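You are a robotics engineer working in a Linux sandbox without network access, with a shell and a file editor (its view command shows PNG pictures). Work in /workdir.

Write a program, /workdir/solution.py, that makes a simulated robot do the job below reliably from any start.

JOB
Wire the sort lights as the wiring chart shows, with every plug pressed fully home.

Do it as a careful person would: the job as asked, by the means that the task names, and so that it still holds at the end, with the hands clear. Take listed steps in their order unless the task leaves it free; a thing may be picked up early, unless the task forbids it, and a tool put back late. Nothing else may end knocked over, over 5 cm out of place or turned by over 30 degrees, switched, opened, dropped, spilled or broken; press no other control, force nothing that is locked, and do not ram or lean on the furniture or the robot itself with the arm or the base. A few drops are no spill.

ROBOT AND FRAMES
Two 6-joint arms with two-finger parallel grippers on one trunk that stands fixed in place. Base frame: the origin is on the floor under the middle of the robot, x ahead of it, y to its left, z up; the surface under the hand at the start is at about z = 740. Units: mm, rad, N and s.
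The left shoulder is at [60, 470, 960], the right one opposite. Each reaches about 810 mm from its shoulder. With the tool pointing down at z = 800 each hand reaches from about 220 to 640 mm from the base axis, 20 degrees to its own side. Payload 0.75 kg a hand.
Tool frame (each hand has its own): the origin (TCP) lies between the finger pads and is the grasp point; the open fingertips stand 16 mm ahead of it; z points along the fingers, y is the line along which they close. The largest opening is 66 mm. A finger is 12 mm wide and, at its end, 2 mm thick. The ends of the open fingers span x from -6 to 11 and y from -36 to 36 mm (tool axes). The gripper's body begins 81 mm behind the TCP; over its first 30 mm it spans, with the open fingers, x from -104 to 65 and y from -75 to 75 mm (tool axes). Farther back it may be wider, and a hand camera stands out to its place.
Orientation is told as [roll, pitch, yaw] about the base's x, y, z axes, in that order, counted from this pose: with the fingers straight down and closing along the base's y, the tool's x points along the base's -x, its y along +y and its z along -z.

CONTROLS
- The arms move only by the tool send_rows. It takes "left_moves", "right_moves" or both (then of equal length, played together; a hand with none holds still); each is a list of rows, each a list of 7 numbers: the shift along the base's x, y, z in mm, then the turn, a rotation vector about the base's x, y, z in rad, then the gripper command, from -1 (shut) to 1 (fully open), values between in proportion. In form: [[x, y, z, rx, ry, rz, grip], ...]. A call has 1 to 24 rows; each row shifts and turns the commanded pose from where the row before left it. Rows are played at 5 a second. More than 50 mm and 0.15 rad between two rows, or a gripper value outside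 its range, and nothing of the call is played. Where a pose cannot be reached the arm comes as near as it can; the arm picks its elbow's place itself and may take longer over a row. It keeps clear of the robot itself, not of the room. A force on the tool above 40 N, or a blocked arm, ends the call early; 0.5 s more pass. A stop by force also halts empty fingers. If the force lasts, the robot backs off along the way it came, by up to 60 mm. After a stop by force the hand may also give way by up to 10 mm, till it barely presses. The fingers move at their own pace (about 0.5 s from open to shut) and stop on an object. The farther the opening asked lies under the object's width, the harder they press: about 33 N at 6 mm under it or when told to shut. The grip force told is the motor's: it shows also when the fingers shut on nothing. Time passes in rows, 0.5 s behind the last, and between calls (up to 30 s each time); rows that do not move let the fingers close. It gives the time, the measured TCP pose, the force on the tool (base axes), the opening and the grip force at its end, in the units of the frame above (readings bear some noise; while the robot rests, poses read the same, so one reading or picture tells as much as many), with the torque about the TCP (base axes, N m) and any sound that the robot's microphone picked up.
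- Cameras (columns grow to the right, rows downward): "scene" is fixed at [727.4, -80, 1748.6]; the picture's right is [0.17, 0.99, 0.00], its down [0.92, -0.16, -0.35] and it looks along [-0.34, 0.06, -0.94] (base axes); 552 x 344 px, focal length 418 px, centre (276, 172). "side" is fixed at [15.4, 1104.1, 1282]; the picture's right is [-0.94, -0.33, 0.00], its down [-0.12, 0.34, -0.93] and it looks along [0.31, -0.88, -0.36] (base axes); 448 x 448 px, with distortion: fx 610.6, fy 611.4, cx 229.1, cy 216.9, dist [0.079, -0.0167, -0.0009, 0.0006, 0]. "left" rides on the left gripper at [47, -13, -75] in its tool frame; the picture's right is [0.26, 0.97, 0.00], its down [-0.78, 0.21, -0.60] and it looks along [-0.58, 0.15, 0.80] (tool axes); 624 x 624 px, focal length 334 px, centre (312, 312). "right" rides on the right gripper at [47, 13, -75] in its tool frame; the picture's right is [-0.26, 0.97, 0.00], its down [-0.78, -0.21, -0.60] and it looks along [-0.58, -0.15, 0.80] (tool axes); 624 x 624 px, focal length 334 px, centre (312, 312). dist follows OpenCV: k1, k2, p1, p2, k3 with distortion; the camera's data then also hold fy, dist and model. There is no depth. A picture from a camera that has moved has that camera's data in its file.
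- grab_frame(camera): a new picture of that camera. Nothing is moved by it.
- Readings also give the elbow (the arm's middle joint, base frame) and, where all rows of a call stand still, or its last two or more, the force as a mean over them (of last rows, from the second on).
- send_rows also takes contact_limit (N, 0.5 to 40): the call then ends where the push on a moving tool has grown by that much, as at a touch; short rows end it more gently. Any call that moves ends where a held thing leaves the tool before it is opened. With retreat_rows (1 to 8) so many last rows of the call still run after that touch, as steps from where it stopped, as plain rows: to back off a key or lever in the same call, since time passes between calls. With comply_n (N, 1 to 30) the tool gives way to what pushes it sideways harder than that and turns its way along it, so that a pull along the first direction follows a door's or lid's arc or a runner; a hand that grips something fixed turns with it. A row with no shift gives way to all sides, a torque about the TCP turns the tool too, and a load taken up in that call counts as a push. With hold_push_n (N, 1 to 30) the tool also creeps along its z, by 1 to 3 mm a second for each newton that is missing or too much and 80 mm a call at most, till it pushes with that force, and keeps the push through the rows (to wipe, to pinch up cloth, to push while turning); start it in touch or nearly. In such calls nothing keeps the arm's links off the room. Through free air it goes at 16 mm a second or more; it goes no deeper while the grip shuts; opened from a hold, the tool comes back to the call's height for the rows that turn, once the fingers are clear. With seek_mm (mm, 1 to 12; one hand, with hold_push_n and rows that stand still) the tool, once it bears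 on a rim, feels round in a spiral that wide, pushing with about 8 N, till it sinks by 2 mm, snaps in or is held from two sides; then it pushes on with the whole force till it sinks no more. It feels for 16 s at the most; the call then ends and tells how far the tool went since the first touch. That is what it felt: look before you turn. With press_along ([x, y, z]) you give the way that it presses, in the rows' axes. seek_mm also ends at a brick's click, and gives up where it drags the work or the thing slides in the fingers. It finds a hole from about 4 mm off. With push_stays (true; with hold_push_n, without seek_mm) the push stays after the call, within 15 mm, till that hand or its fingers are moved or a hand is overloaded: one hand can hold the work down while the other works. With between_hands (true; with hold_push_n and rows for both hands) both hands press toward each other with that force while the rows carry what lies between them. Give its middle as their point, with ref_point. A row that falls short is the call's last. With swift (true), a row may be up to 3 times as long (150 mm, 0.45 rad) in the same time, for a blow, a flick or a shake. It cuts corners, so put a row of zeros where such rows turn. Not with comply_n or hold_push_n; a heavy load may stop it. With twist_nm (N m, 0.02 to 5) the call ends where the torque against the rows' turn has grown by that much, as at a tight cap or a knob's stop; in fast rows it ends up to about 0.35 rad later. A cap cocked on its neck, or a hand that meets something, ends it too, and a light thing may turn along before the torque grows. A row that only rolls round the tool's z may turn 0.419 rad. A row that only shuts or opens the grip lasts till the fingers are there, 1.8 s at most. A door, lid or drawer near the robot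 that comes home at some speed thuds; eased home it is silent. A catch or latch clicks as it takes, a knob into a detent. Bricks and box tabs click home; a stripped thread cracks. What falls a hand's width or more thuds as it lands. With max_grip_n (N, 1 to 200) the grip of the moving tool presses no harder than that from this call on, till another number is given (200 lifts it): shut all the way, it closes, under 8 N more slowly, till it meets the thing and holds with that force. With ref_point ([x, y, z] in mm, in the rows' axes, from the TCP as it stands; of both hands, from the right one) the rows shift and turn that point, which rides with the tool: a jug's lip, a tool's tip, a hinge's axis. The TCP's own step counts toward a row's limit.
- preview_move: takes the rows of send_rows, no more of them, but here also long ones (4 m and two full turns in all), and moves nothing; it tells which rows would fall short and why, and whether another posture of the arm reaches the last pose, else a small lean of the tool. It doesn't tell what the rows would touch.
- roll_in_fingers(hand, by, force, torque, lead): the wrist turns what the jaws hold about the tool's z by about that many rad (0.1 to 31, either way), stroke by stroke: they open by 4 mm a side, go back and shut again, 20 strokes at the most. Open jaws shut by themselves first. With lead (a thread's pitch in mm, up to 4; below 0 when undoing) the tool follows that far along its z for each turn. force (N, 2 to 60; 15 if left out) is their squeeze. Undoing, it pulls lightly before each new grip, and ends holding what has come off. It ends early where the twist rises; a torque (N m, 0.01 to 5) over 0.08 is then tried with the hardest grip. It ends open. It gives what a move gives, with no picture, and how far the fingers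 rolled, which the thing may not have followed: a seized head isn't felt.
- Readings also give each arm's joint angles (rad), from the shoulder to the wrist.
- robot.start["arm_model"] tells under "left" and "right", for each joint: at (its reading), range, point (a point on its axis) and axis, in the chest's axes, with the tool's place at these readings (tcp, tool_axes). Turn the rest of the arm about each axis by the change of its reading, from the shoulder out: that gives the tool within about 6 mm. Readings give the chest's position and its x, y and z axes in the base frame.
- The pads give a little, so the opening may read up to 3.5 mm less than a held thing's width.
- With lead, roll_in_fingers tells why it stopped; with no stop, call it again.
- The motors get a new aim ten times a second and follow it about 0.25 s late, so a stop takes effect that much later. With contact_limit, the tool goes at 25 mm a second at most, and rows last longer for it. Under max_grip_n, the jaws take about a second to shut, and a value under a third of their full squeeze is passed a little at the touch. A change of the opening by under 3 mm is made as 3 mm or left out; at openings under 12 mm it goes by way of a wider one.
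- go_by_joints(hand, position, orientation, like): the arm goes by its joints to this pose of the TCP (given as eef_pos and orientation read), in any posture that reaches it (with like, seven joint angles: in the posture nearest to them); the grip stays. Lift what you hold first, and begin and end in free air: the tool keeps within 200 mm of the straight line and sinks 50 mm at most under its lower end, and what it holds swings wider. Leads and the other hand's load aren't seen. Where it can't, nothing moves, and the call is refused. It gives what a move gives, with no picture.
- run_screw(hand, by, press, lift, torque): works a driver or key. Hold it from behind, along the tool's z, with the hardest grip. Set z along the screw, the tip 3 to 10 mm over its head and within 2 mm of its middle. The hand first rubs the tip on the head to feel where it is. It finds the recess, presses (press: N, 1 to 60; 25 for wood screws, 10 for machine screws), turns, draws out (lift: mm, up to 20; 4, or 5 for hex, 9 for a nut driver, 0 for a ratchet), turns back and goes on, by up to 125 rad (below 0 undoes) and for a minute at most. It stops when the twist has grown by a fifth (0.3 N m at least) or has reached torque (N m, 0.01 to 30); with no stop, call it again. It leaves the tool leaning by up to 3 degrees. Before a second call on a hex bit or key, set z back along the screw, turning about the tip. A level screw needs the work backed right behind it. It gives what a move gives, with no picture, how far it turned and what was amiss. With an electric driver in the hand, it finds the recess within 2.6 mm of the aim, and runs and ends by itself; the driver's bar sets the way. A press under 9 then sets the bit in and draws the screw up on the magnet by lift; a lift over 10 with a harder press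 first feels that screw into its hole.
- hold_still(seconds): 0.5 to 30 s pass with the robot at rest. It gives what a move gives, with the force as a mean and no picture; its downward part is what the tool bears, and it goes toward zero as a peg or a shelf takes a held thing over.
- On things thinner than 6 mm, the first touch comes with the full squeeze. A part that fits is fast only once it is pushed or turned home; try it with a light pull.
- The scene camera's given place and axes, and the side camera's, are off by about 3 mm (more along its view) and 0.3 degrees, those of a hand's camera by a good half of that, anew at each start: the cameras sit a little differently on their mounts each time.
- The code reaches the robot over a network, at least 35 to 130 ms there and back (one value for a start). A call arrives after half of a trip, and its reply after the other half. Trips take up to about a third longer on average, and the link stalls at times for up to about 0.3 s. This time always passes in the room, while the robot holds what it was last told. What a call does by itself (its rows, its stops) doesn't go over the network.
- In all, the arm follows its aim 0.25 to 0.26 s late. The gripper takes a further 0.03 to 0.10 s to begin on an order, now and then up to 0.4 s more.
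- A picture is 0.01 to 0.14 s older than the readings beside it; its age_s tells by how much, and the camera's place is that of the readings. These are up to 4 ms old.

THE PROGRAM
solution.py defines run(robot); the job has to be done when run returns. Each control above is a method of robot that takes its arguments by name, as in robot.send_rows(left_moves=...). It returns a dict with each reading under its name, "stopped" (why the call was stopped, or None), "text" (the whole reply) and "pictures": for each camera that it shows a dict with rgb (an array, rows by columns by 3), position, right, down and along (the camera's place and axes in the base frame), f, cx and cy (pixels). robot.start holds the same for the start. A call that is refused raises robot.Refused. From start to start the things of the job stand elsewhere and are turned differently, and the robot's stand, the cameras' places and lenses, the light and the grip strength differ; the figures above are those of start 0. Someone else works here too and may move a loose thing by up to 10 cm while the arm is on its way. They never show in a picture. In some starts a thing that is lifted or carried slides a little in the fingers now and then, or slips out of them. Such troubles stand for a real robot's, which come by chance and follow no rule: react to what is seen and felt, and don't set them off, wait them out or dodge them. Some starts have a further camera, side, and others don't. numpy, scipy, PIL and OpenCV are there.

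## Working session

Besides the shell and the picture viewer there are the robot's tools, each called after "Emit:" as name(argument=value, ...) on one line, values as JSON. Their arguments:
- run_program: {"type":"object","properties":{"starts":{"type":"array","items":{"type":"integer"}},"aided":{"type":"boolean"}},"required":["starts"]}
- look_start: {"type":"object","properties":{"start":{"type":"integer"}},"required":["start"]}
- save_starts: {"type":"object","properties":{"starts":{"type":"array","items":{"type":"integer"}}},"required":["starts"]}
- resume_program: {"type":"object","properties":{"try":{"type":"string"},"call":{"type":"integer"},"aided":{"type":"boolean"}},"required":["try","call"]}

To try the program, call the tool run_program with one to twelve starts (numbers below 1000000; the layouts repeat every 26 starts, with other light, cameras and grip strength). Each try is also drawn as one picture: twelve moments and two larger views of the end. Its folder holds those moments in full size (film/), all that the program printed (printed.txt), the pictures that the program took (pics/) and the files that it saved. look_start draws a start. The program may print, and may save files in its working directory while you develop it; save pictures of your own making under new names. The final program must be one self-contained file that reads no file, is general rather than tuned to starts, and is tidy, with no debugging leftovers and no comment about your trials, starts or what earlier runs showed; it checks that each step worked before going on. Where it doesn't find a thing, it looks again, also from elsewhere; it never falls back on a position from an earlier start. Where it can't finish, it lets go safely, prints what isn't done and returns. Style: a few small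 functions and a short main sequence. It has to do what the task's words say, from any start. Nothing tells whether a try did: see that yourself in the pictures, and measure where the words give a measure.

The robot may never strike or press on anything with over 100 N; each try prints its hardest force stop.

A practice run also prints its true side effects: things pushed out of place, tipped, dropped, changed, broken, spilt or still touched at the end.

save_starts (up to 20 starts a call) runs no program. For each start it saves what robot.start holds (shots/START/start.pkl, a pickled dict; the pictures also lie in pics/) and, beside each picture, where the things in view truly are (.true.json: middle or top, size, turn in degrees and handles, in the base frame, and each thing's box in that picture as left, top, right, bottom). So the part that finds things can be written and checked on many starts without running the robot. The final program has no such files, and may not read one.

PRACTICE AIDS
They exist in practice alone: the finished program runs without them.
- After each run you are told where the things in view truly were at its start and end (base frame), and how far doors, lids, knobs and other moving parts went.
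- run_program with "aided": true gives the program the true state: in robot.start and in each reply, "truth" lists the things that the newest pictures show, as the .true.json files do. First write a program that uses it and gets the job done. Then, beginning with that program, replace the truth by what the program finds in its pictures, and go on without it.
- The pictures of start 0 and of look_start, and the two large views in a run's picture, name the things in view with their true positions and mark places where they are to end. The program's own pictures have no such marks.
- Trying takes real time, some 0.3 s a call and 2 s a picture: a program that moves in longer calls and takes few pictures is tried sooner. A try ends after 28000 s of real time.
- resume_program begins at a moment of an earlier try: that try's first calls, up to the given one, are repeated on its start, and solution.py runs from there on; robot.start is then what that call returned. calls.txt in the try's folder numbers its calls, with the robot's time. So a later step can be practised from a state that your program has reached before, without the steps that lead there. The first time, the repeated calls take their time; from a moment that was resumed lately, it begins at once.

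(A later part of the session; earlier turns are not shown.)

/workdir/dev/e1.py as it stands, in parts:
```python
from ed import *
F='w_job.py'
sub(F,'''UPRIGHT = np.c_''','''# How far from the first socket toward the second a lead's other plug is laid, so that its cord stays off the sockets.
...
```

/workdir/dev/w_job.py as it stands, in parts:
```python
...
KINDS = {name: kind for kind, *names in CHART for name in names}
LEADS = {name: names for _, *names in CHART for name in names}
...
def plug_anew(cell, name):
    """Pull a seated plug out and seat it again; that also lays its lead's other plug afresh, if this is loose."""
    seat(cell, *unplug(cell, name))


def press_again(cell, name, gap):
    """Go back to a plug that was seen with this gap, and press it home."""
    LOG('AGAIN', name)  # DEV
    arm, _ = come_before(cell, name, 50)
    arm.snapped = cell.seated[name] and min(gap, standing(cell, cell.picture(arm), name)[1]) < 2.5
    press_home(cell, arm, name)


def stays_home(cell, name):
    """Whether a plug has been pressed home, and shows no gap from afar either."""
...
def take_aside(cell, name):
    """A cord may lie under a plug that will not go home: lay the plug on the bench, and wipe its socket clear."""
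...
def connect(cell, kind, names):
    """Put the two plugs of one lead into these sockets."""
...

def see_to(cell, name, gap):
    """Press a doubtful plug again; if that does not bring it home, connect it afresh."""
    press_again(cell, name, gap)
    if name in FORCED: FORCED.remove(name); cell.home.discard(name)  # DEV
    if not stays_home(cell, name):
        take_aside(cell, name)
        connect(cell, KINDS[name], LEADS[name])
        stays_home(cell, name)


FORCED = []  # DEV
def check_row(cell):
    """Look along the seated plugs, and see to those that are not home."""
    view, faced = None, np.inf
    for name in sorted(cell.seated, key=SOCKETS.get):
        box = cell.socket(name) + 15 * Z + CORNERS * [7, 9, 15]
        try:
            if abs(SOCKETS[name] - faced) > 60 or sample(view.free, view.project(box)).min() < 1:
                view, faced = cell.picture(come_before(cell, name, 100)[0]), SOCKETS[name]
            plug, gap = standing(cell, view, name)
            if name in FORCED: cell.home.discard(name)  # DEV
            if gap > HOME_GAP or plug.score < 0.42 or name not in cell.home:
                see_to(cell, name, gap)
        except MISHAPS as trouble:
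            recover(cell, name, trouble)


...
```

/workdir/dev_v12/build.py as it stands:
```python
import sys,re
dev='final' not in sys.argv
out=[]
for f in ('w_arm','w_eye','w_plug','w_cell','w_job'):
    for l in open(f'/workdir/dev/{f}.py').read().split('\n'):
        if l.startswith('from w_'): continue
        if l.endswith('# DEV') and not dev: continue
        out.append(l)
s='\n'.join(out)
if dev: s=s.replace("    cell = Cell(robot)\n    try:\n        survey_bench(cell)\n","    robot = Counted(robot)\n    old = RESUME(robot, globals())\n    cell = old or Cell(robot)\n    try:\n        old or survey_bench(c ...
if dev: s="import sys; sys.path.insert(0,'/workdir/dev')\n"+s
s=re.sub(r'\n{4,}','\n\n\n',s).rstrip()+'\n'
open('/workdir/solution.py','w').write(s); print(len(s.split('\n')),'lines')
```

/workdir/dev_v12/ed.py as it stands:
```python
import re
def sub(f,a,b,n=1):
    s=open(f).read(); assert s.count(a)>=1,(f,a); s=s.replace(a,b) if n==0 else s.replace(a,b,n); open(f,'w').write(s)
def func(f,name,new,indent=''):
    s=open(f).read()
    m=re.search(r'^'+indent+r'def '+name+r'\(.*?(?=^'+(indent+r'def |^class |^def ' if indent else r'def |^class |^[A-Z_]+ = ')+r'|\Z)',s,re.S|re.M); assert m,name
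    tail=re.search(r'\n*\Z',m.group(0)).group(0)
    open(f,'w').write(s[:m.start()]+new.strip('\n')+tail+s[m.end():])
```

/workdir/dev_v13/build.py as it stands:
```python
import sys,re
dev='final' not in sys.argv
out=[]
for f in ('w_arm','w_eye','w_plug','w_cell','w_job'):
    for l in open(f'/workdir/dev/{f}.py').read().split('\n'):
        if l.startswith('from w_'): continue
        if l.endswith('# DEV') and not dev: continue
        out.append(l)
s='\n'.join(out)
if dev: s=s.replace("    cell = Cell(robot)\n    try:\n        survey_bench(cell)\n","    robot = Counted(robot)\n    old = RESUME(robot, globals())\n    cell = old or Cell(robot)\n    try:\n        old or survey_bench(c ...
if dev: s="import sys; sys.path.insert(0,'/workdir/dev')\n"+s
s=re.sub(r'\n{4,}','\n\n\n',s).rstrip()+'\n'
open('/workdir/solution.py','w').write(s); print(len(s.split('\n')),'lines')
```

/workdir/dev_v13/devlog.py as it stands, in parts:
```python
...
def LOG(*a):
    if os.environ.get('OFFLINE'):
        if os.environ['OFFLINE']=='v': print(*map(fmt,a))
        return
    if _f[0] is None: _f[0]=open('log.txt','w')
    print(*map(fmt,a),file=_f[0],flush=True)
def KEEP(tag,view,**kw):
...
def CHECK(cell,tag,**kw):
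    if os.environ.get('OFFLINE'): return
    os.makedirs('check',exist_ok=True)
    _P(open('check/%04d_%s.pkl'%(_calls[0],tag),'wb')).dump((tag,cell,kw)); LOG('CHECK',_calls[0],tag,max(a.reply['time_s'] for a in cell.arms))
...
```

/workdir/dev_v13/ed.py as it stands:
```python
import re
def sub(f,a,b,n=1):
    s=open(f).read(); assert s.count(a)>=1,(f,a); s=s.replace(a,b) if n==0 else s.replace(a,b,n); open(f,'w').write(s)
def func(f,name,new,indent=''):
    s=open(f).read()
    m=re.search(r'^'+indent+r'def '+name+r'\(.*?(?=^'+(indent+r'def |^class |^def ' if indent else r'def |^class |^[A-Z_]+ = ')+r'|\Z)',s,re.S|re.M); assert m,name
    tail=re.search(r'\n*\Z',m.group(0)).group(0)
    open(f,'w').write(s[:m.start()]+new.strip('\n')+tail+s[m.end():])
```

```bash
cd /workdir/dev && sed -n 975,1040p ../runs/072_start318/log.txt | grep -v "settle\|follow\|jump" | cut -c1-170; sed -n 395,530p ../runs/072_start245/log.txt | grep "PLAN\|CARRY\|TROUBLE\|KEEP\|near\|CANT\|DRAW\|creep" | cut -c1-170
```

```text
KEEP 80 near
near 0.70 [349.6 282.5 750.0] [147.2 1.6 28.0] was [350.0 282.3 748.6] [147.2 1.9 25.9]
CANT 21 27.98 76
picked 11.80 32.90 [19.3 0.7 16.7] 76 0.08 76.08
CARRY POWER DC 0 None 
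CHECK 0 hover 886.30
  row 29 44 2.03 [-0.39 0.92 -0.51] [0.168 -0.052 0.096]
KEEP 81 held
held 0.35 [-0.18 -1.04 -2.41] [-0.16 2.82 -1.36]
socket POWER DC [0.31 -0.85 0.32] [0.123 -0.033 0.072]
  probe [0.000 0.000 0.000] 6 [1.01 0.76 -0.13] [-0.10 -0.48 0.87] [-3.2, 2.6, 10.3] False
  probe [0.000 0.000 0.000] 11 [1.79 0.56 -1.10] [-0.04 -0.13 0.74] [-1.3, 0.5, 12.4] False
  probe [-2.00 0.01 0.00] 6 [-1.52 -0.04 -0.21] [0.15 -0.02 -0.32] [-3.8, -1.2, 10.2] False
  probe [-2.00 0.01 0.00] 11 [-1.41 -0.05 -0.41] [0.15 -0.02 -0.38] [-6.6, -2.2, 19.5] False
  probe [2.00 -0.01 0.00] 6 [2.71 -0.34 -1.93] [-0.055 0.041 0.244] [-3.4, 0.6, 9.3] False
  probe [2.00 -0.01 0.00] 11 [2.97 0.18 -3.72] [-0.06 0.50 0.42] [-7.4, 1.7, 16.1] False
  probe [2.00 -0.01 0.00] 14 [3.15 -0.04 -4.99] [-0.06 0.84 0.30] [-8.7, 0.1, 19.6] False
  probe [2.00 -0.01 0.00] 17 [3.3 0.2 -5.7] [-0.01 1.13 0.40] [-13.2, -0.4, 27.0] False
  probe [2.00 -0.01 0.00] 19 [3.5 0.3 -6.0] [0.09 1.42 0.48] [-14.6, -0.1, 31.0] False
  row 27 46 1.18 [-0.10 0.63 -0.33] [0.108 0.089 0.105]
socket POWER DC [0.17 -0.79 0.48] [0.088 0.089 0.092]
KEEP 82 stand
standing POWER DC 0.72 1.00 [-0.6 -0.8 5.1] [-3.24 -1.27 0.35]
CHECK 0 back 913.20
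  back 7 [1.38 -0.13 -1.15] [-4.4, -0.2, 9.5] 7.90 False
  back 13 [2.16 -0.23 -1.91] [-3.4, -0.5, 16.2] 7.90 False
  back 18 [2.99 0.10 -2.54] [-2.7, 0.5, 22.4] 7.90 False
  back 22 [4.51 0.29 -2.68] [-6.3, 0.0, 30.2] 7.90 False
  back 24 [5.8 0.1 -3.3] [-4.2, 0.7, 32.6] 7.90 False
  back 26 [6.7 -0.0 -3.7] [-10.5, 0.1, 36.1] 7.90 False
TROUBLE in press stopped in row 2 (left hand): the force on the tool passed its limit at 46 N (the readings are from after the stop); the commanded pose is now the measur
  row 26 43 1.51 [-0.12 0.78 -0.21] [0.149 0.060 0.106]
socket POWER DC [0.19 -1.02 0.30] [0.129 0.062 0.096]
KEEP 83 stand
standing POWER DC 0.71 1.00 [-0.15 -0.23 4.74] [-2.10 -1.03 -0.64]
CHECK 0 back 930.00
PLAN ['BUZZER IN'] right 60 [321.8 -199.5 746.3] [-148.2 2.8 -9.3] 0.85 0.00 [0.75 0.78 1.52 0.10 1.29 0.12] 0.16
KEEP 35 near
near 0.74 [323.2 -199.0 747.4] [-148.7 -0.8 90.4] was [321.8 -199.5 746.3] [-148.2 2.8 -9.3]
CANT 0 90.39 60
CARRY BUZZER IN 0 None Q
TROUBLE holding stopped in row 19 (right hand): the held thing left the tool; the commanded pose is now the measured one 0.00
TROUBLE stopped in row 19 (right hand): the held thing left the tool; the commanded pose is now the measured one
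  creep [451.6 -319.8 1010.0] [458.8 -319.4 1013.3] [-0.05 0.26 1.70 1.02 1.45 -1.87] [-0.1, 0.7, -4.9] 382.80
KEEP 36 look
PLAN ['BUZZER IN'] right 56 [443.9 -215.7 750.8] [-91.4 14.2 -0.2] 0.63 0.07 [0.70 0.83 1.34 -0.26 1.20 -0.74] 3.61
KEEP 37 near
near 0.77 [444.1 -213.4 752.1] [-92.9 11.6 88.7] was [443.9 -215.7 750.8] [-91.4 14.2 -0.2]
CANT 0 88.73 56
TROUBLE the fingers do not come down beside the plug
  creep [416.2 -270.1 1010.0] [423.5 -260.5 1014.8] [0.66 0.41 1.21 -0.29 1.80 -0.92] [-1.4, -0.5, -5.3] 410.00
KEEP 38 look
PLAN ['BUZZER IN'] right 80 [443.8 -215.3 745.6] [-93.3 1.5 12.7] 0.76 0.00 [0.64 0.75 1.48 -0.13 0.99 -0.81] 10.57
KEEP 39 near
near 0.74 [443.8 -213.7 752.7] [-92.5 12.7 89.3] was [443.8 -215.3 745.6] [-93.3 1.5 12.7]
CANT 0 89.34 68
TROUBLE the fingers do not come down beside the plug
  creep [414.3 -276.3 1010.0] [422.1 -268.2 1014.1] [0.56 0.28 1.35 -0.12 1.62 -0.98] [-0.9, 0.6, -4.2] 440.60
KEEP 40 look
PLAN ['BUZZER IN'] right 56 [444.0 -213.6 750.7] [-92.4 12.2 10.7] 0.81 0.00 [0.72 0.86 1.30 -0.28 1.25 -0.71] 8.82
KEEP 41 near
near 0.75 [443.9 -213.5 752.3] [-92.9 10.8 89.1] was [444.0 -213.6 750.7] [-92.4 12.2 10.7]
CANT 0 89.12 56
TROUBLE the fingers do not come down beside the plug
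  creep [415.6 -269.9 1010.0] [422.8 -260.1 1013.4] [0.66 0.41 1.21 -0.30 1.81 -0.92] [-0.4, -0.5, -4.3] 468.80
KEEP 42 look
PLAN ['BUZZER IN'] right 64 [443.4 -214.7 750.4] [-92.5 7.8 91.2] 0.83 1.00 [0.70 0.82 1.36 -0.24 1.18 -0.73] 23.27
KEEP 43 near
near 0.77 [443.7 -213.8 752.2] [-93.0 11.2 88.8] was [443.4 -214.7 750.4] [-92.5 7.8 91.2]
CANT 0 88.78 64
TROUBLE the fingers do not come down beside the plug
  creep [415.9 -273.9 1010.0] [422.5 -267.2 1014.2] [0.60 0.33 1.30 -0.20 1.70 -0.95] [-0.3, -1.0, -5.0] 493.20
KEEP 44 look
PLAN ['BUZZER IN'] right 76 [443.6 -215.0 750.2] [-92.5 6.9 91.0] 0.83 1.00 [0.64 0.73 1.50 -0.11 0.97 -0.84] 26.67
KEEP 45 near
```

```bash
cd /workdir/dev && cat > e2.py <<'E'
from ed import *
F='w_job.py'
s=open(F).read()
s='\n'.join(l for l in s.split('\n') if 'FORCED' not in l)
a=s.index('def see_to'); b=s.index('def check_row')
s=s[:a]+'''def see_to(cell, name, gap):
    """Press a doubtful plug again; if that does not bring it home, plug it in anew.

    A link plug is not taken aside for that, since its cord may be hooked round those of its neighbours.
    """
    press_again(cell, name, gap)
    if KINDS[name] != 'link' and not stays_home(cell, name):
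        take_aside(cell, name)
        connect(cell, KINDS[name], LEADS[name])
        stays_home(cell, name)
    elif name not in cell.home:
        plug_anew(cell, name)


'''+s[b:]
open(F,'w').write(s)
E
PYTHONPATH=. python3 e2.py && cd .. && python3 dev/build.py final && cp solution.py final_073.py.txt && grep -c "DEV\|LOG(\|KEEP(\|CHECK(\|FORCED" solution.py; awk 'length>120' solution.py | wc -l; python3 -c "import solution; print('ok')"; python3 -m pyflakes solution.py 2>&1 | head; sed -n '/^def unplug/,/^def work_free/p' solution.py
```

```text
1897 lines
0
0
ok
python3.13: No module named pyflakes
def unplug(cell, name):
    """Pull a seated plug out; gives the arm, the plug in its fingers, and the progress of its lead."""
    arm, turn = come_before(cell, name, 50)
    view, held = cell.picture(arm), held_pose(KINDS[name], 56)
    still_standing(cell, view, name)
    pull_out(cell, arm, held, name, *tool_for(held, *socket_in_view(cell, view, name, turn)))
    cell.untouched = list(cell.loose)
    return arm, held, *progress(cell, LEADS[name])


def plug_anew(cell, name):
    """Pull a seated plug out and seat it again; that also lays its lead's other plug afresh, if this is loose."""
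    seat(cell, *unplug(cell, name))


def press_again(cell, name, gap):
    """Go back to a plug that was seen with this gap, and press it home."""
    arm, _ = come_before(cell, name, 50)
    arm.snapped = cell.seated[name] and min(gap, standing(cell, cell.picture(arm), name)[1]) < 2.5
    press_home(cell, arm, name)


def stays_home(cell, name):
    """Whether a plug has been pressed home, and shows no gap from afar either."""
    plug, gap = standing_from_afar(cell, name)
    if plug and gap > PINCH_GAP:
        print(f'{name}: the plug still shows a gap of {gap:.1f} mm')
        cell.home.discard(name)
    return name in cell.home


def take_aside(cell, name):
    """A cord may lie under a plug that will not go home: lay the plug on the bench, and wipe its socket clear."""
    try:
        arm, *holding = unplug(cell, name)
        lay_down(cell, arm, *holding, arm.pose())
        wipe_clear(cell, name)
    except MISHAPS as trouble:
        recover(cell, name, trouble)


def work_free(cell, arm):
```

Emit:
run_program(starts=[320,321,322,323,324,325,326,327,328,329,330,331])

```text
start 320: the program ran to its end; ended at 1042 s after 893 calls; force stops 0; side effects: none; picture: runs/073_start320/film.png
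truly, at the start (base frame, mm): power lead middle [347.0, 355.0, 744.0]; power plug middle [442.0, 319.0, 746.0], turned -126.0 degrees; power plug middle [419.0, 277.0, 746.0], turned -126.0 degrees; scanner lead middle [333.0, 97.0, 743.0]; scanner plug middle [436.0, 119.0, 746.0], turned -92.0 degrees; scanner plug middle [434.0, 67.0, 746.0], turned -92.0 degrees; link lead middle [366.0, 425.0, 745.0]; link plug middle [467.0, 462.0, 747.0], turned -83.0 degrees; link plug middle [472.0, 411.0, 747.0], turned -83.0 degrees; link lead middle [346.0, 178.0, 743.0]; link plug middle [446.0, 218.0, 747.0], turned -82.0 degrees; link plug middle [453.0, 167.0, 747.0], turned -82.0 degrees; link lead middle [343.0, -7.0, 743.0]; link plug middle [448.0, 17.0, 747.0], turned -91.0 degrees; link plug middle [447.0, -35.0, 747.0], turned -91.0 degrees; link lead middle [300.0, -93.0, 743.0]
truly, at the end (base frame, mm): power lead middle [555.0, 360.0, 823.0]; power plug middle [555.0, 470.0, 796.0], turned 88.0 degrees; power plug middle [555.0, 293.0, 796.0], turned -90.0 degrees; scanner lead middle [579.0, 312.0, 867.0]; scanner plug middle [555.0, 243.0, 797.0], turned 89.0 degrees; scanner plug middle [555.0, 380.0, 797.0], turned -90.0 degrees; link lead middle [537.0, 114.0, 804.0]; link plug middle [555.0, 192.0, 794.0], turned 90.0 degrees; link plug middle [555.0, 122.0, 794.0], turned 90.0 degrees; link lead middle [539.0, 35.0, 795.0]; link plug middle [555.0, 24.0, 794.0], turned 90.0 degrees; link plug middle [555.0, 79.0, 794.0], turned -90.0 degrees; link lead middle [570.0, -2.0, 826.0]; link plug middle [555.0, -74.0, 794.0], turned -90.0 degrees; link plug middle [555.0, -20.0, 794.0], turned 90.0 degrees; link lead middle [538.0, -126.0, 797.0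]
C OUT - D IN: this hand cannot bring the plug to its socket as it holds it
A OUT - B IN: this hand cannot bring the plug to its socket as it holds it
A OUT - B IN: this hand cannot bring the plug to its socket as it holds it
SCANNER DATA - CONTROLLER DATA: the arm has not arrived
All leads are wired and their plugs are home.

start 321: the program ran to its end; ended at 1036 s after 890 calls; force stops 0; side effects: none; picture: runs/073_start321/film.png
truly, at the start (base frame, mm): power lead middle [353.0, 331.0, 743.0]; power plug middle [453.0, 366.0, 746.0], turned -85.0 degrees; power plug middle [458.0, 314.0, 746.0], turned -85.0 degrees; scanner lead middle [364.0, 146.0, 745.0]; scanner plug middle [469.0, 93.0, 746.0], turned -125.0 degrees; scanner plug middle [409.0, 63.0, 746.0], turned -127.0 degrees; link lead middle [320.0, 499.0, 743.0]; link plug middle [423.0, 469.0, 747.0], turned -120.0 degrees; link plug middle [397.0, 424.0, 747.0], turned -120.0 degrees; link lead middle [345.0, 176.0, 744.0]; link plug middle [434.0, 231.0, 747.0], turned -73.0 degrees; link plug middle [455.0, 183.0, 747.0], turned -75.0 degrees; link lead middle [291.0, -9.0, 743.0]; link plug middle [398.0, -14.0, 747.0], turned -107.0 degrees; link plug middle [383.0, -64.0, 747.0], turned -107.0 degrees; link lead middle [328.0, -95.0, 743.0]
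truly, at the end (base frame, mm): power lead middle [550.0, 351.0, 817.0]; power plug middle [555.0, 470.0, 796.0], turned 178.0 degrees; power plug middle [555.0, 292.0, 796.0], turned 89.0 degrees; scanner lead middle [570.0, 283.0, 824.0]; scanner plug middle [555.0, 379.0, 797.0], turned -90.0 degrees; scanner plug middle [555.0, 242.0, 797.0], turned 89.0 degrees; link lead middle [528.0, 146.0, 811.0]; link plug middle [555.0, 122.0, 794.0], turned 90.0 degrees; link plug middle [555.0, 192.0, 794.0], turned -90.0 degrees; link lead middle [534.0, 36.0, 796.0]; link plug middle [555.0, 24.0, 794.0], turned 90.0 degrees; link plug middle [555.0, 78.0, 794.0], turned -90.0 degrees; link lead middle [535.0, -113.0, 799.0]; link plug middle [555.0, -172.0, 794.0], turned -90.0 degrees; link plug middle [555.0, -118.0, 794.0], turned 90.0 degrees; link lead middle [531.0, -14.0, 796.0]
B OUT - C IN: this hand cannot bring the plug to its socket as it holds it
C OUT - D IN: this hand cannot bring the plug to its socket as it holds it
A OUT - B IN: this hand cannot bring the plug to its socket as it holds it
A OUT - B IN: this hand cannot bring the plug to its socket as it holds it
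A OUT - B IN: this hand cannot bring the plug to its socket as it holds it
CONTROLLER OUT - A IN: this hand cannot bring the plug to its socket as it holds it
All leads are wired and their plugs are home.

start 322: the program ran to its end; ended at 1199 s after 979 calls; force stops 0; side effects: none; picture: runs/073_start322/film.png
truly, at the start (base frame, mm): power lead middle [273.0, 395.0, 743.0]; power plug middle [377.0, 407.0, 746.0], turned -98.0 degrees; power plug middle [370.0, 355.0, 746.0], turned -98.0 degrees; scanner lead middle [286.0, 112.0, 743.0]; scanner plug middle [388.0, 135.0, 746.0], turned -92.0 degrees; scanner plug middle [387.0, 83.0, 746.0], turned -92.0 degrees; link lead middle [288.0, 488.0, 743.0]; link plug middle [381.0, 542.0, 747.0], turned -74.0 degrees; link plug middle [395.0, 492.0, 747.0], turned -74.0 degrees; link lead middle [275.0, 272.0, 743.0]; link plug middle [382.0, 263.0, 747.0], turned -109.0 degrees; link plug middle [366.0, 213.0, 747.0], turned -109.0 degrees; link lead middle [278.0, -4.0, 743.0]; link plug middle [381.0, 28.0, 747.0], turned -86.0 degrees; link plug middle [384.0, -24.0, 747.0], turned -86.0 degrees; link lead middle [315.0, -141.0, 743.0]
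truly, at the end (base frame, mm): power lead middle [505.0, 403.0, 829.0]; power plug middle [505.0, 520.0, 796.0], turned 178.0 degrees; power plug middle [505.0, 342.0, 796.0], turned 89.0 degrees; scanner lead middle [536.0, 363.0, 865.0]; scanner plug middle [505.0, 293.0, 797.0], turned 90.0 degrees; scanner plug middle [506.0, 430.0, 797.0], turned -90.0 degrees; link lead middle [493.0, 156.0, 819.0]; link plug middle [505.0, 242.0, 794.0], turned 90.0 degrees; link plug middle [505.0, 173.0, 794.0], turned 90.0 degrees; link lead middle [552.0, 116.0, 876.0]; link plug middle [505.0, 74.0, 794.0], turned 90.0 degrees; link plug middle [505.0, 128.0, 794.0], turned 90.0 degrees; link lead middle [540.0, 36.0, 819.0]; link plug middle [504.0, 30.0, 794.0], turned 90.0 degrees; link plug middle [505.0, -24.0, 794.0], turned 90.0 degrees; link lead middle [495.0, -84.0, 808.0]
B OUT - C IN: this hand cannot bring the plug to its socket as it holds it
B OUT - C IN: this hand cannot bring the plug to its socket as it holds it
B OUT - C IN: this hand cannot bring the plug to its socket as it holds it
B OUT - C IN: this hand cannot bring the plug to its socket as it holds it
B OUT - C IN: this hand cannot bring the plug to its socket as it holds it
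C OUT - D IN: this hand cannot bring the plug to its socket as it holds it
D OUT - BUZZER IN: the arm has not arrived
D OUT - BUZZER IN: this hand cannot bring the plug to its socket as it holds it
All leads are wired and their plugs are home.

start 323: the program ran to its end; ended at 1004 s after 874 calls; force stops 0; side effects: none; picture: runs/073_start323/film.png
truly, at the start (base frame, mm): power lead middle [270.0, 388.0, 743.0]; power plug middle [372.0, 415.0, 746.0], turned -90.0 degrees; power plug middle [372.0, 363.0, 746.0], turned -90.0 degrees; scanner lead middle [299.0, 142.0, 745.0]; scanner plug middle [405.0, 136.0, 746.0], turned -107.0 degrees; scanner plug middle [388.0, 86.0, 746.0], turned -106.0 degrees; link lead middle [263.0, 481.0, 743.0]; link plug middle [368.0, 504.0, 747.0], turned -91.0 degrees; link plug middle [367.0, 452.0, 747.0], turned -91.0 degrees; link lead middle [293.0, 191.0, 743.0]; link plug middle [374.0, 261.0, 747.0], turned -63.0 degrees; link plug middle [398.0, 215.0, 747.0], turned -63.0 degrees; link lead middle [265.0, 57.0, 743.0]; link plug middle [370.0, 36.0, 747.0], turned -115.0 degrees; link plug middle [348.0, -11.0, 747.0], turned -115.0 degrees; link lead middle [286.0, -71.0, 743.0]
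truly, at the end (base frame, mm): power lead middle [504.0, 401.0, 828.0]; power plug middle [505.0, 520.0, 796.0], turned 179.0 degrees; power plug middle [505.0, 342.0, 796.0], turned 89.0 degrees; scanner lead middle [530.0, 362.0, 868.0]; scanner plug middle [505.0, 292.0, 797.0], turned 89.0 degrees; scanner plug middle [505.0, 430.0, 797.0], turned -90.0 degrees; link lead middle [549.0, 218.0, 878.0]; link plug middle [505.0, 172.0, 794.0], turned 91.0 degrees; link plug middle [505.0, 242.0, 794.0], turned 90.0 degrees; link lead middle [487.0, 58.0, 803.0]; link plug middle [505.0, 128.0, 794.0], turned 90.0 degrees; link plug middle [505.0, 74.0, 794.0], turned 90.0 degrees; link lead middle [472.0, 38.0, 853.0]; link plug middle [505.0, 30.0, 794.0], turned -91.0 degrees; link plug middle [505.0, -24.0, 794.0], turned 90.0 degrees; link lead middle [500.0, -87.0, 811.0]
C OUT - D IN: this hand cannot bring the plug to its socket as it holds it
All leads are wired and their plugs are home.

start 324: the program ran to its end; ended at 922 s after 802 calls; force stops 0; side effects: none; picture: runs/073_start324/film.png
truly, at the start (base frame, mm): power lead middle [332.0, 242.0, 743.0]; power plug middle [429.0, 283.0, 746.0], turned -82.0 degrees; power plug middle [436.0, 231.0, 746.0], turned -82.0 degrees; scanner lead middle [312.0, 8.0, 745.0]; scanner plug middle [410.0, 45.0, 746.0], turned -83.0 degrees; scanner plug middle [416.0, -7.0, 746.0], turned -84.0 degrees; link lead middle [322.0, 373.0, 743.0]; link plug middle [427.0, 396.0, 747.0], turned -92.0 degrees; link plug middle [425.0, 344.0, 747.0], turned -92.0 degrees; link lead middle [333.0, 117.0, 743.0]; link plug middle [416.0, 185.0, 747.0], turned -65.0 degrees; link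 plug middle [438.0, 138.0, 747.0], turned -65.0 degrees; link lead middle [320.0, -58.0, 744.0]; link plug middle [426.0, -61.0, 747.0], turned -107.0 degrees; link plug middle [414.0, -112.0, 747.0], turned -105.0 degrees; link lead middle [280.0, -201.0, 743.0]
truly, at the end (base frame, mm): power lead middle [545.0, 302.0, 821.0]; power plug middle [555.0, 420.0, 796.0], turned 179.0 degrees; power plug middle [555.0, 242.0, 796.0], turned 90.0 degrees; scanner lead middle [522.0, 245.0, 806.0]; scanner plug middle [555.0, 193.0, 797.0], turned 89.0 degrees; scanner plug middle [555.0, 330.0, 797.0], turned -92.0 degrees; link lead middle [543.0, 56.0, 818.0]; link plug middle [555.0, 142.0, 794.0], turned 90.0 degrees; link plug middle [555.0, 72.0, 794.0], turned 89.0 degrees; link lead middle [560.0, -53.0, 838.0]; link plug middle [555.0, 28.0, 794.0], turned 90.0 degrees; link plug middle [555.0, -26.0, 794.0], turned -91.0 degrees; link lead middle [576.0, -50.0, 827.0]; link plug middle [555.0, -124.0, 794.0], turned -90.0 degrees; link plug middle [555.0, -70.0, 794.0], turned 90.0 degrees; link lead middle [577.0, -145.0, 845.0]
CONTROLLER OUT - A IN: this hand cannot bring the plug to its socket as it holds it
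POWER DC - CONTROLLER DC: this hand cannot bring the plug to its socket as it holds it
All leads are wired and their plugs are home.

start 325: the program ran to its end; ended at 1084 s after 920 calls; force stops 0; side effects: none; picture: runs/073_start325/film.png
truly, at the start (base frame, mm): power lead middle [360.0, 184.0, 743.0]; power plug middle [439.0, 254.0, 746.0], turned -63.0 degrees; power plug middle [463.0, 207.0, 746.0], turned -63.0 degrees; scanner lead middle [279.0, 48.0, 743.0]; scanner plug middle [375.0, 92.0, 746.0], turned -79.0 degrees; scanner plug middle [384.0, 41.0, 746.0], turned -79.0 degrees; link lead middle [364.0, 379.0, 743.0]; link plug middle [471.0, 396.0, 747.0], turned -95.0 degrees; link plug middle [466.0, 344.0, 747.0], turned -95.0 degrees; link lead middle [364.0, 71.0, 749.0]; link plug middle [463.0, 112.0, 747.0], turned -83.0 degrees; link plug middle [470.0, 60.0, 747.0], turned -83.0 degrees; link lead middle [337.0, -87.0, 743.0]; link plug middle [439.0, -119.0, 747.0], turned -121.0 degrees; link plug middle [412.0, -163.0, 747.0], turned -121.0 degrees; link lead middle [355.0, -216.0, 743.0]
truly, at the end (base frame, mm): power lead middle [548.0, 262.0, 811.0]; power plug middle [555.0, 192.0, 796.0], turned 89.0 degrees; power plug middle [555.0, 370.0, 796.0], turned 0.0 degrees; scanner lead middle [543.0, 175.0, 810.0]; scanner plug middle [555.0, 280.0, 797.0], turned 90.0 degrees; scanner plug middle [555.0, 142.0, 797.0], turned 89.0 degrees; link lead middle [531.0, 17.0, 810.0]; link plug middle [555.0, 92.0, 794.0], turned 90.0 degrees; link plug middle [555.0, 22.0, 794.0], turned 90.0 degrees; link lead middle [543.0, -50.0, 803.0]; link plug middle [554.0, -75.0, 794.0], turned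 90.0 degrees; link plug middle [555.0, -22.0, 794.0], turned 91.0 degrees; link lead middle [582.0, -98.0, 835.0]; link plug middle [555.0, -120.0, 794.0], turned 90.0 degrees; link plug middle [555.0, -174.0, 794.0], turned 90.0 degrees; link lead middle [569.0, -192.0, 842.0]
CONTROLLER OUT - A IN: this hand cannot bring the plug to its socket as it holds it
CONTROLLER OUT - A IN: this hand cannot bring the plug to its socket as it holds it
CONTROLLER OUT - A IN: this hand cannot bring the plug to its socket as it holds it
All leads are wired and their plugs are home.

start 326: the program ran to its end; ended at 1200 s after 982 calls; force stops 0; side effects: none; picture: runs/073_start326/film.png
truly, at the start (base frame, mm): power lead middle [262.0, 127.0, 743.0]; power plug middle [361.0, 163.0, 746.0], turned -84.0 degrees; power plug middle [367.0, 111.0, 746.0], turned -84.0 degrees; scanner lead middle [286.0, 6.0, 745.0]; scanner plug middle [386.0, -30.0, 747.0], turned -122.0 degrees; scanner plug middle [355.0, -73.0, 746.0], turned -123.0 degrees; link lead middle [305.0, 284.0, 743.0]; link plug middle [404.0, 325.0, 747.0], turned -82.0 degrees; link plug middle [412.0, 273.0, 747.0], turned -82.0 degrees; link lead middle [296.0, 31.0, 745.0]; link plug middle [392.0, 72.0, 747.0], turned -84.0 degrees; link plug middle [407.0, 20.0, 747.0], turned -86.0 degrees; link lead middle [263.0, -163.0, 743.0]; link plug middle [370.0, -169.0, 747.0], turned -107.0 degrees; link plug middle [355.0, -219.0, 747.0], turned -107.0 degrees; link lead middle [309.0, -310.0, 743.0]
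truly, at the end (base frame, mm): power lead middle [498.0, 209.0, 811.0]; power plug middle [505.0, 142.0, 796.0], turned 88.0 degrees; power plug middle [505.0, 320.0, 796.0], turned 3.0 degrees; scanner lead middle [488.0, 140.0, 803.0]; scanner plug middle [505.0, 92.0, 797.0], turned 91.0 degrees; scanner plug middle [505.0, 230.0, 797.0], turned -91.0 degrees; link lead middle [474.0, -2.0, 871.0]; link plug middle [505.0, 42.0, 794.0], turned 89.0 degrees; link plug middle [505.0, -28.0, 794.0], turned -91.0 degrees; link lead middle [482.0, -67.0, 795.0]; link plug middle [505.0, -126.0, 794.0], turned -89.0 degrees; link plug middle [505.0, -72.0, 794.0], turned 90.0 degrees; link lead middle [547.0, -163.0, 857.0]; link plug middle [505.0, -171.0, 794.0], turned 90.0 degrees; link plug middle [505.0, -224.0, 794.0], turned 90.0 degrees; link lead middle [532.0, -247.0, 848.0]
CONTROLLER OUT - A IN: this hand cannot bring the plug to its socket as it holds it
CONTROLLER OUT - A IN: the arm has not arrived
CONTROLLER OUT - A IN: stopped in row 3 (right hand): the held thing left the tool; the commanded pose is now the measured one
SCANNER DATA - CONTROLLER DATA: this hand cannot bring the plug to its socket as it holds it
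All leads are wired and their plugs are home.

start 327: the program ran to its end; ended at 1025 s after 899 calls; force stops 0; side effects: none; picture: runs/073_start327/film.png
truly, at the start (base frame, mm): power lead middle [367.0, 192.0, 743.0]; power plug middle [463.0, 237.0, 746.0], turned -79.0 degrees; power plug middle [472.0, 185.0, 746.0], turned -79.0 degrees; scanner lead middle [345.0, -36.0, 743.0]; scanner plug middle [429.0, 23.0, 746.0], turned -64.0 degrees; scanner plug middle [451.0, -24.0, 746.0], turned -64.0 degrees; link lead middle [324.0, 331.0, 743.0]; link plug middle [417.0, 385.0, 747.0], turned -74.0 degrees; link plug middle [431.0, 335.0, 747.0], turned -74.0 degrees; link lead middle [354.0, 119.0, 743.0]; link plug middle [457.0, 148.0, 747.0], turned -89.0 degrees; link plug middle [459.0, 96.0, 747.0], turned -89.0 degrees; link lead middle [281.0, -110.0, 743.0]; link plug middle [380.0, -69.0, 747.0], turned -82.0 degrees; link plug middle [388.0, -121.0, 747.0], turned -82.0 degrees; link lead middle [267.0, -293.0, 743.0]
truly, at the end (base frame, mm): power lead middle [560.0, 255.0, 823.0]; power plug middle [555.0, 192.0, 796.0], turned 90.0 degrees; power plug middle [555.0, 370.0, 796.0], turned 1.0 degrees; scanner lead middle [580.0, 205.0, 814.0]; scanner plug middle [555.0, 142.0, 797.0], turned 88.0 degrees; scanner plug middle [555.0, 281.0, 797.0], turned 89.0 degrees; link lead middle [530.0, 18.0, 809.0]; link plug middle [555.0, 92.0, 794.0], turned 90.0 degrees; link plug middle [555.0, 22.0, 794.0], turned 90.0 degrees; link lead middle [529.0, -24.0, 794.0]; link plug middle [555.0, -76.0, 794.0], turned -90.0 degrees; link plug middle [555.0, -22.0, 794.0], turned 90.0 degrees; link lead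 middle [567.0, -92.0, 827.0]; link plug middle [555.0, -174.0, 794.0], turned -90.0 degrees; link plug middle [555.0, -121.0, 794.0], turned 90.0 degrees; link lead middle [551.0, -246.0, 885.0]
A OUT - B IN: this hand cannot bring the plug to its socket as it holds it
CONTROLLER OUT - A IN: this hand cannot bring the plug to its socket as it holds it
SCANNER DATA - CONTROLLER DATA: this hand cannot bring the plug to its socket as it holds it
All leads are wired and their plugs are home.

start 328: the program ran to its end; ended at 963 s after 795 calls; force stops 0; side effects: none; picture: runs/073_start328/film.png
truly, at the start (base frame, mm): power lead middle [365.0, 364.0, 743.0]; power plug middle [470.0, 350.0, 746.0], turned -112.0 degrees; power plug middle [451.0, 301.0, 746.0], turned -112.0 degrees; scanner lead middle [367.0, 65.0, 743.0]; scanner plug middle [468.0, 100.0, 746.0], turned -84.0 degrees; scanner plug middle [470.0, 48.0, 746.0], turned -88.0 degrees; link lead middle [364.0, 438.0, 743.0]; link plug middle [469.0, 459.0, 747.0], turned -93.0 degrees; link plug middle [467.0, 407.0, 747.0], turned -93.0 degrees; link lead middle [328.0, 239.0, 743.0]; link plug middle [435.0, 230.0, 747.0], turned -109.0 degrees; link plug middle [418.0, 180.0, 747.0], turned -109.0 degrees; link lead middle [317.0, 6.0, 743.0]; link plug middle [423.0, -14.0, 747.0], turned -112.0 degrees; link plug middle [401.0, -61.0, 747.0], turned -116.0 degrees; link lead middle [304.0, -168.0, 743.0]
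truly, at the end (base frame, mm): power lead middle [566.0, 386.0, 812.0]; power plug middle [556.0, 292.0, 796.0], turned 91.0 degrees; power plug middle [555.0, 470.0, 796.0], turned 89.0 degrees; scanner lead middle [578.0, 313.0, 869.0]; scanner plug middle [555.0, 242.0, 797.0], turned 89.0 degrees; scanner plug middle [555.0, 380.0, 797.0], turned -90.0 degrees; link lead middle [537.0, 109.0, 808.0]; link plug middle [555.0, 192.0, 794.0], turned 90.0 degrees; link plug middle [555.0, 122.0, 794.0], turned 90.0 degrees; link lead middle [538.0, 3.0, 808.0]; link plug middle [555.0, 78.0, 794.0], turned 90.0 degrees; link plug middle [555.0, 24.0, 794.0], turned 89.0 degrees; link lead middle [566.0, 9.0, 827.0]; link plug middle [555.0, -74.0, 794.0], turned -90.0 degrees; link plug middle [555.0, -20.0, 794.0], turned 90.0 degrees; link lead middle [593.0, -162.0, 882.0]
All leads are wired and their plugs are home.

start 329: the program ran to its end; ended at 1166 s after 1002 calls; force stops 0; side effects: none; picture: runs/073_start329/film.png
truly, at the start (base frame, mm): power lead middle [359.0, 152.0, 743.0]; power plug middle [461.0, 176.0, 746.0], turned -91.0 degrees; power plug middle [462.0, 125.0, 746.0], turned -94.0 degrees; scanner lead middle [338.0, -95.0, 743.0]; scanner plug middle [439.0, -53.0, 746.0], turned -75.0 degrees; scanner plug middle [438.0, -103.0, 746.0], turned -78.0 degrees; link lead middle [344.0, 328.0, 743.0]; link plug middle [451.0, 319.0, 747.0], turned -108.0 degrees; link plug middle [435.0, 270.0, 747.0], turned -108.0 degrees; link lead middle [337.0, 49.0, 743.0]; link plug middle [441.0, 66.0, 747.0], turned -93.0 degrees; link plug middle [441.0, 22.0, 747.0], turned -96.0 degrees; link lead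 middle [360.0, -180.0, 743.0]; link plug middle [464.0, -165.0, 747.0], turned -96.0 degrees; link plug middle [463.0, -214.0, 747.0], turned -98.0 degrees; link lead middle [349.0, -325.0, 743.0]
truly, at the end (base frame, mm): power lead middle [553.0, 189.0, 828.0]; power plug middle [555.0, 142.0, 796.0], turned 89.0 degrees; power plug middle [555.0, 320.0, 796.0], turned -1.0 degrees; scanner lead middle [579.0, 169.0, 820.0]; scanner plug middle [555.0, 93.0, 797.0], turned 90.0 degrees; scanner plug middle [555.0, 230.0, 797.0], turned 90.0 degrees; link lead middle [566.0, -10.0, 894.0]; link plug middle [555.0, -28.0, 794.0], turned 90.0 degrees; link plug middle [555.0, 42.0, 794.0], turned 89.0 degrees; link lead middle [537.0, -80.0, 792.0]; link plug middle [555.0, -126.0, 794.0], turned -90.0 degrees; link plug middle [555.0, -72.0, 794.0], turned 90.0 degrees; link lead middle [570.0, -145.0, 825.0]; link plug middle [555.0, -224.0, 794.0], turned -89.0 degrees; link plug middle [555.0, -170.0, 794.0], turned 89.0 degrees; link lead middle [569.0, -241.0, 837.0]
A OUT - B IN: the plug does not find the socket B IN
SCANNER DATA - CONTROLLER DATA: this hand cannot bring the plug to its socket as it holds it
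SCANNER DATA - CONTROLLER DATA: the plug sits badly in the fingers
SCANNER DATA - CONTROLLER DATA: the plug sits badly in the fingers
All leads are wired and their plugs are home.

start 330: the program ran to its end; ended at 1237 s after 1154 calls; force stops 0; side effects: none; picture: runs/073_start330/film.png
truly, at the start (base frame, mm): power lead middle [285.0, 255.0, 745.0]; power plug middle [391.0, 270.0, 746.0], turned -97.0 degrees; power plug middle [382.0, 219.0, 746.0], turned -97.0 degrees; scanner lead middle [286.0, -65.0, 745.0]; scanner plug middle [363.0, 9.0, 746.0], turned -57.0 degrees; scanner plug middle [387.0, -39.0, 747.0], turned -61.0 degrees; link lead middle [288.0, 396.0, 743.0]; link plug middle [396.0, 391.0, 747.0], turned -107.0 degrees; link plug middle [381.0, 341.0, 747.0], turned -107.0 degrees; link lead middle [288.0, 182.0, 745.0]; link plug middle [391.0, 154.0, 747.0], turned -117.0 degrees; link plug middle [368.0, 108.0, 747.0], turned -120.0 degrees; link lead middle [320.0, -100.0, 743.0]; link plug middle [427.0, -98.0, 747.0], turned -102.0 degrees; link plug middle [416.0, -149.0, 747.0], turned -100.0 degrees; link lead middle [323.0, -202.0, 743.0]
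truly, at the end (base frame, mm): power lead middle [511.0, 249.0, 828.0]; power plug middle [505.0, 193.0, 796.0], turned 90.0 degrees; power plug middle [505.0, 370.0, 796.0], turned 0.0 degrees; scanner lead middle [485.0, 185.0, 804.0]; scanner plug middle [505.0, 280.0, 797.0], turned 90.0 degrees; scanner plug middle [505.0, 142.0, 797.0], turned 89.0 degrees; link lead middle [487.0, 15.0, 803.0]; link plug middle [505.0, 92.0, 794.0], turned 90.0 degrees; link plug middle [505.0, 22.0, 794.0], turned 89.0 degrees; link lead middle [478.0, -75.0, 876.0]; link plug middle [505.0, -22.0, 794.0], turned 89.0 degrees; link plug middle [505.0, -76.0, 794.0], turned -90.0 degrees; link lead middle [497.0, -127.0, 885.0]; link plug middle [505.0, -174.0, 794.0], turned -90.0 degrees; link plug middle [505.0, -121.0, 794.0], turned 90.0 degrees; link lead middle [554.0, -261.0, 871.0]
CONTROLLER OUT - A IN: this hand cannot bring the plug to its socket as it holds it
CONTROLLER OUT - A IN: this hand cannot bring the plug to its socket as it holds it
SCANNER DATA - CONTROLLER DATA: this hand cannot bring the plug to its socket as it holds it
SCANNER DATA - CONTROLLER DATA: the plug does not find the socket SCANNER DATA
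All leads are wired and their plugs are home.

start 331: the program ran to its end; ended at 991 s after 887 calls; force stops 0; side effects: none; picture: runs/073_start331/film.png
truly, at the start (base frame, mm): power lead middle [356.0, 210.0, 743.0]; power plug middle [440.0, 275.0, 746.0], turned -66.0 degrees; power plug middle [461.0, 227.0, 746.0], turned -66.0 degrees; scanner lead middle [372.0, 35.0, 744.0]; scanner plug middle [473.0, 62.0, 746.0], turned -88.0 degrees; scanner plug middle [475.0, 11.0, 746.0], turned -91.0 degrees; link lead middle [329.0, 368.0, 743.0]; link plug middle [436.0, 380.0, 747.0], turned -97.0 degrees; link plug middle [430.0, 329.0, 747.0], turned -97.0 degrees; link lead middle [347.0, 101.0, 745.0]; link plug middle [429.0, 177.0, 747.0], turned -60.0 degrees; link plug middle [445.0, 130.0, 747.0], turned -58.0 degrees; link lead middle [373.0, -76.0, 743.0]; link plug middle [480.0, -71.0, 747.0], turned -101.0 degrees; link plug middle [470.0, -122.0, 747.0], turned -101.0 degrees; link lead middle [292.0, -237.0, 743.0]
truly, at the end (base frame, mm): power lead middle [548.0, 310.0, 810.0]; power plug middle [555.0, 242.0, 796.0], turned 89.0 degrees; power plug middle [555.0, 420.0, 796.0], turned -1.0 degrees; scanner lead middle [581.0, 263.0, 865.0]; scanner plug middle [555.0, 193.0, 797.0], turned 90.0 degrees; scanner plug middle [555.0, 330.0, 797.0], turned -90.0 degrees; link lead middle [536.0, 63.0, 807.0]; link plug middle [555.0, 142.0, 794.0], turned 90.0 degrees; link plug middle [555.0, 72.0, 794.0], turned 89.0 degrees; link lead middle [536.0, -22.0, 884.0]; link plug middle [555.0, 29.0, 794.0], turned 89.0 degrees; link plug middle [555.0, -26.0, 794.0], turned -89.0 degrees; link lead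 middle [570.0, -46.0, 827.0]; link plug middle [555.0, -124.0, 794.0], turned -89.0 degrees; link plug middle [555.0, -70.0, 794.0], turned 90.0 degrees; link lead middle [608.0, -213.0, 848.0]
CONTROLLER OUT - A IN: this hand cannot bring the plug to its socket as it holds it
CONTROLLER OUT - A IN: this hand cannot bring the plug to its socket as it holds it
All leads are wired and their plugs are home.
```

```bash
cd /workdir && cmp solution.py final_073.py.txt && echo same; cd dev && cat > t_last.py <<'E'
import sys,glob,cv2,os,numpy as np
ims=[]
for d in sorted(sum([glob.glob(f'/workdir/runs/{r}_*') for r in sys.argv[2:]],[])):
    fs=sorted(glob.glob(d+'/pics/*.png'),key=lambda f:int(os.path.basename(f).split('_')[0]))
    i=max(k for k,f in enumerate(fs) if 'right' in f)
    while 'right' in fs[i-1]: i-=1
    for f in fs[i+1:i+3]:
        im=cv2.imread(f)[::-1,::-1][270:]
        im=cv2.resize((255*(im/255)**.7).astype(np.uint8),(450,255),interpolation=cv2.INTER_AREA)
        cv2.putText(im,d[-3:]+' '+os.path.basename(f)[:-4],(3,14),0,.5,(0,255,255),1); ims.append(im)
while len(ims)%4: ims.append(0*ims[0])
cv2.imwrite(sys.argv[1],np.vstack([np.hstack(ims[i:i+4]) for i in range(0,len(ims),4)]))
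E
python3 t_last.py a.png 073
```

```text
same
```

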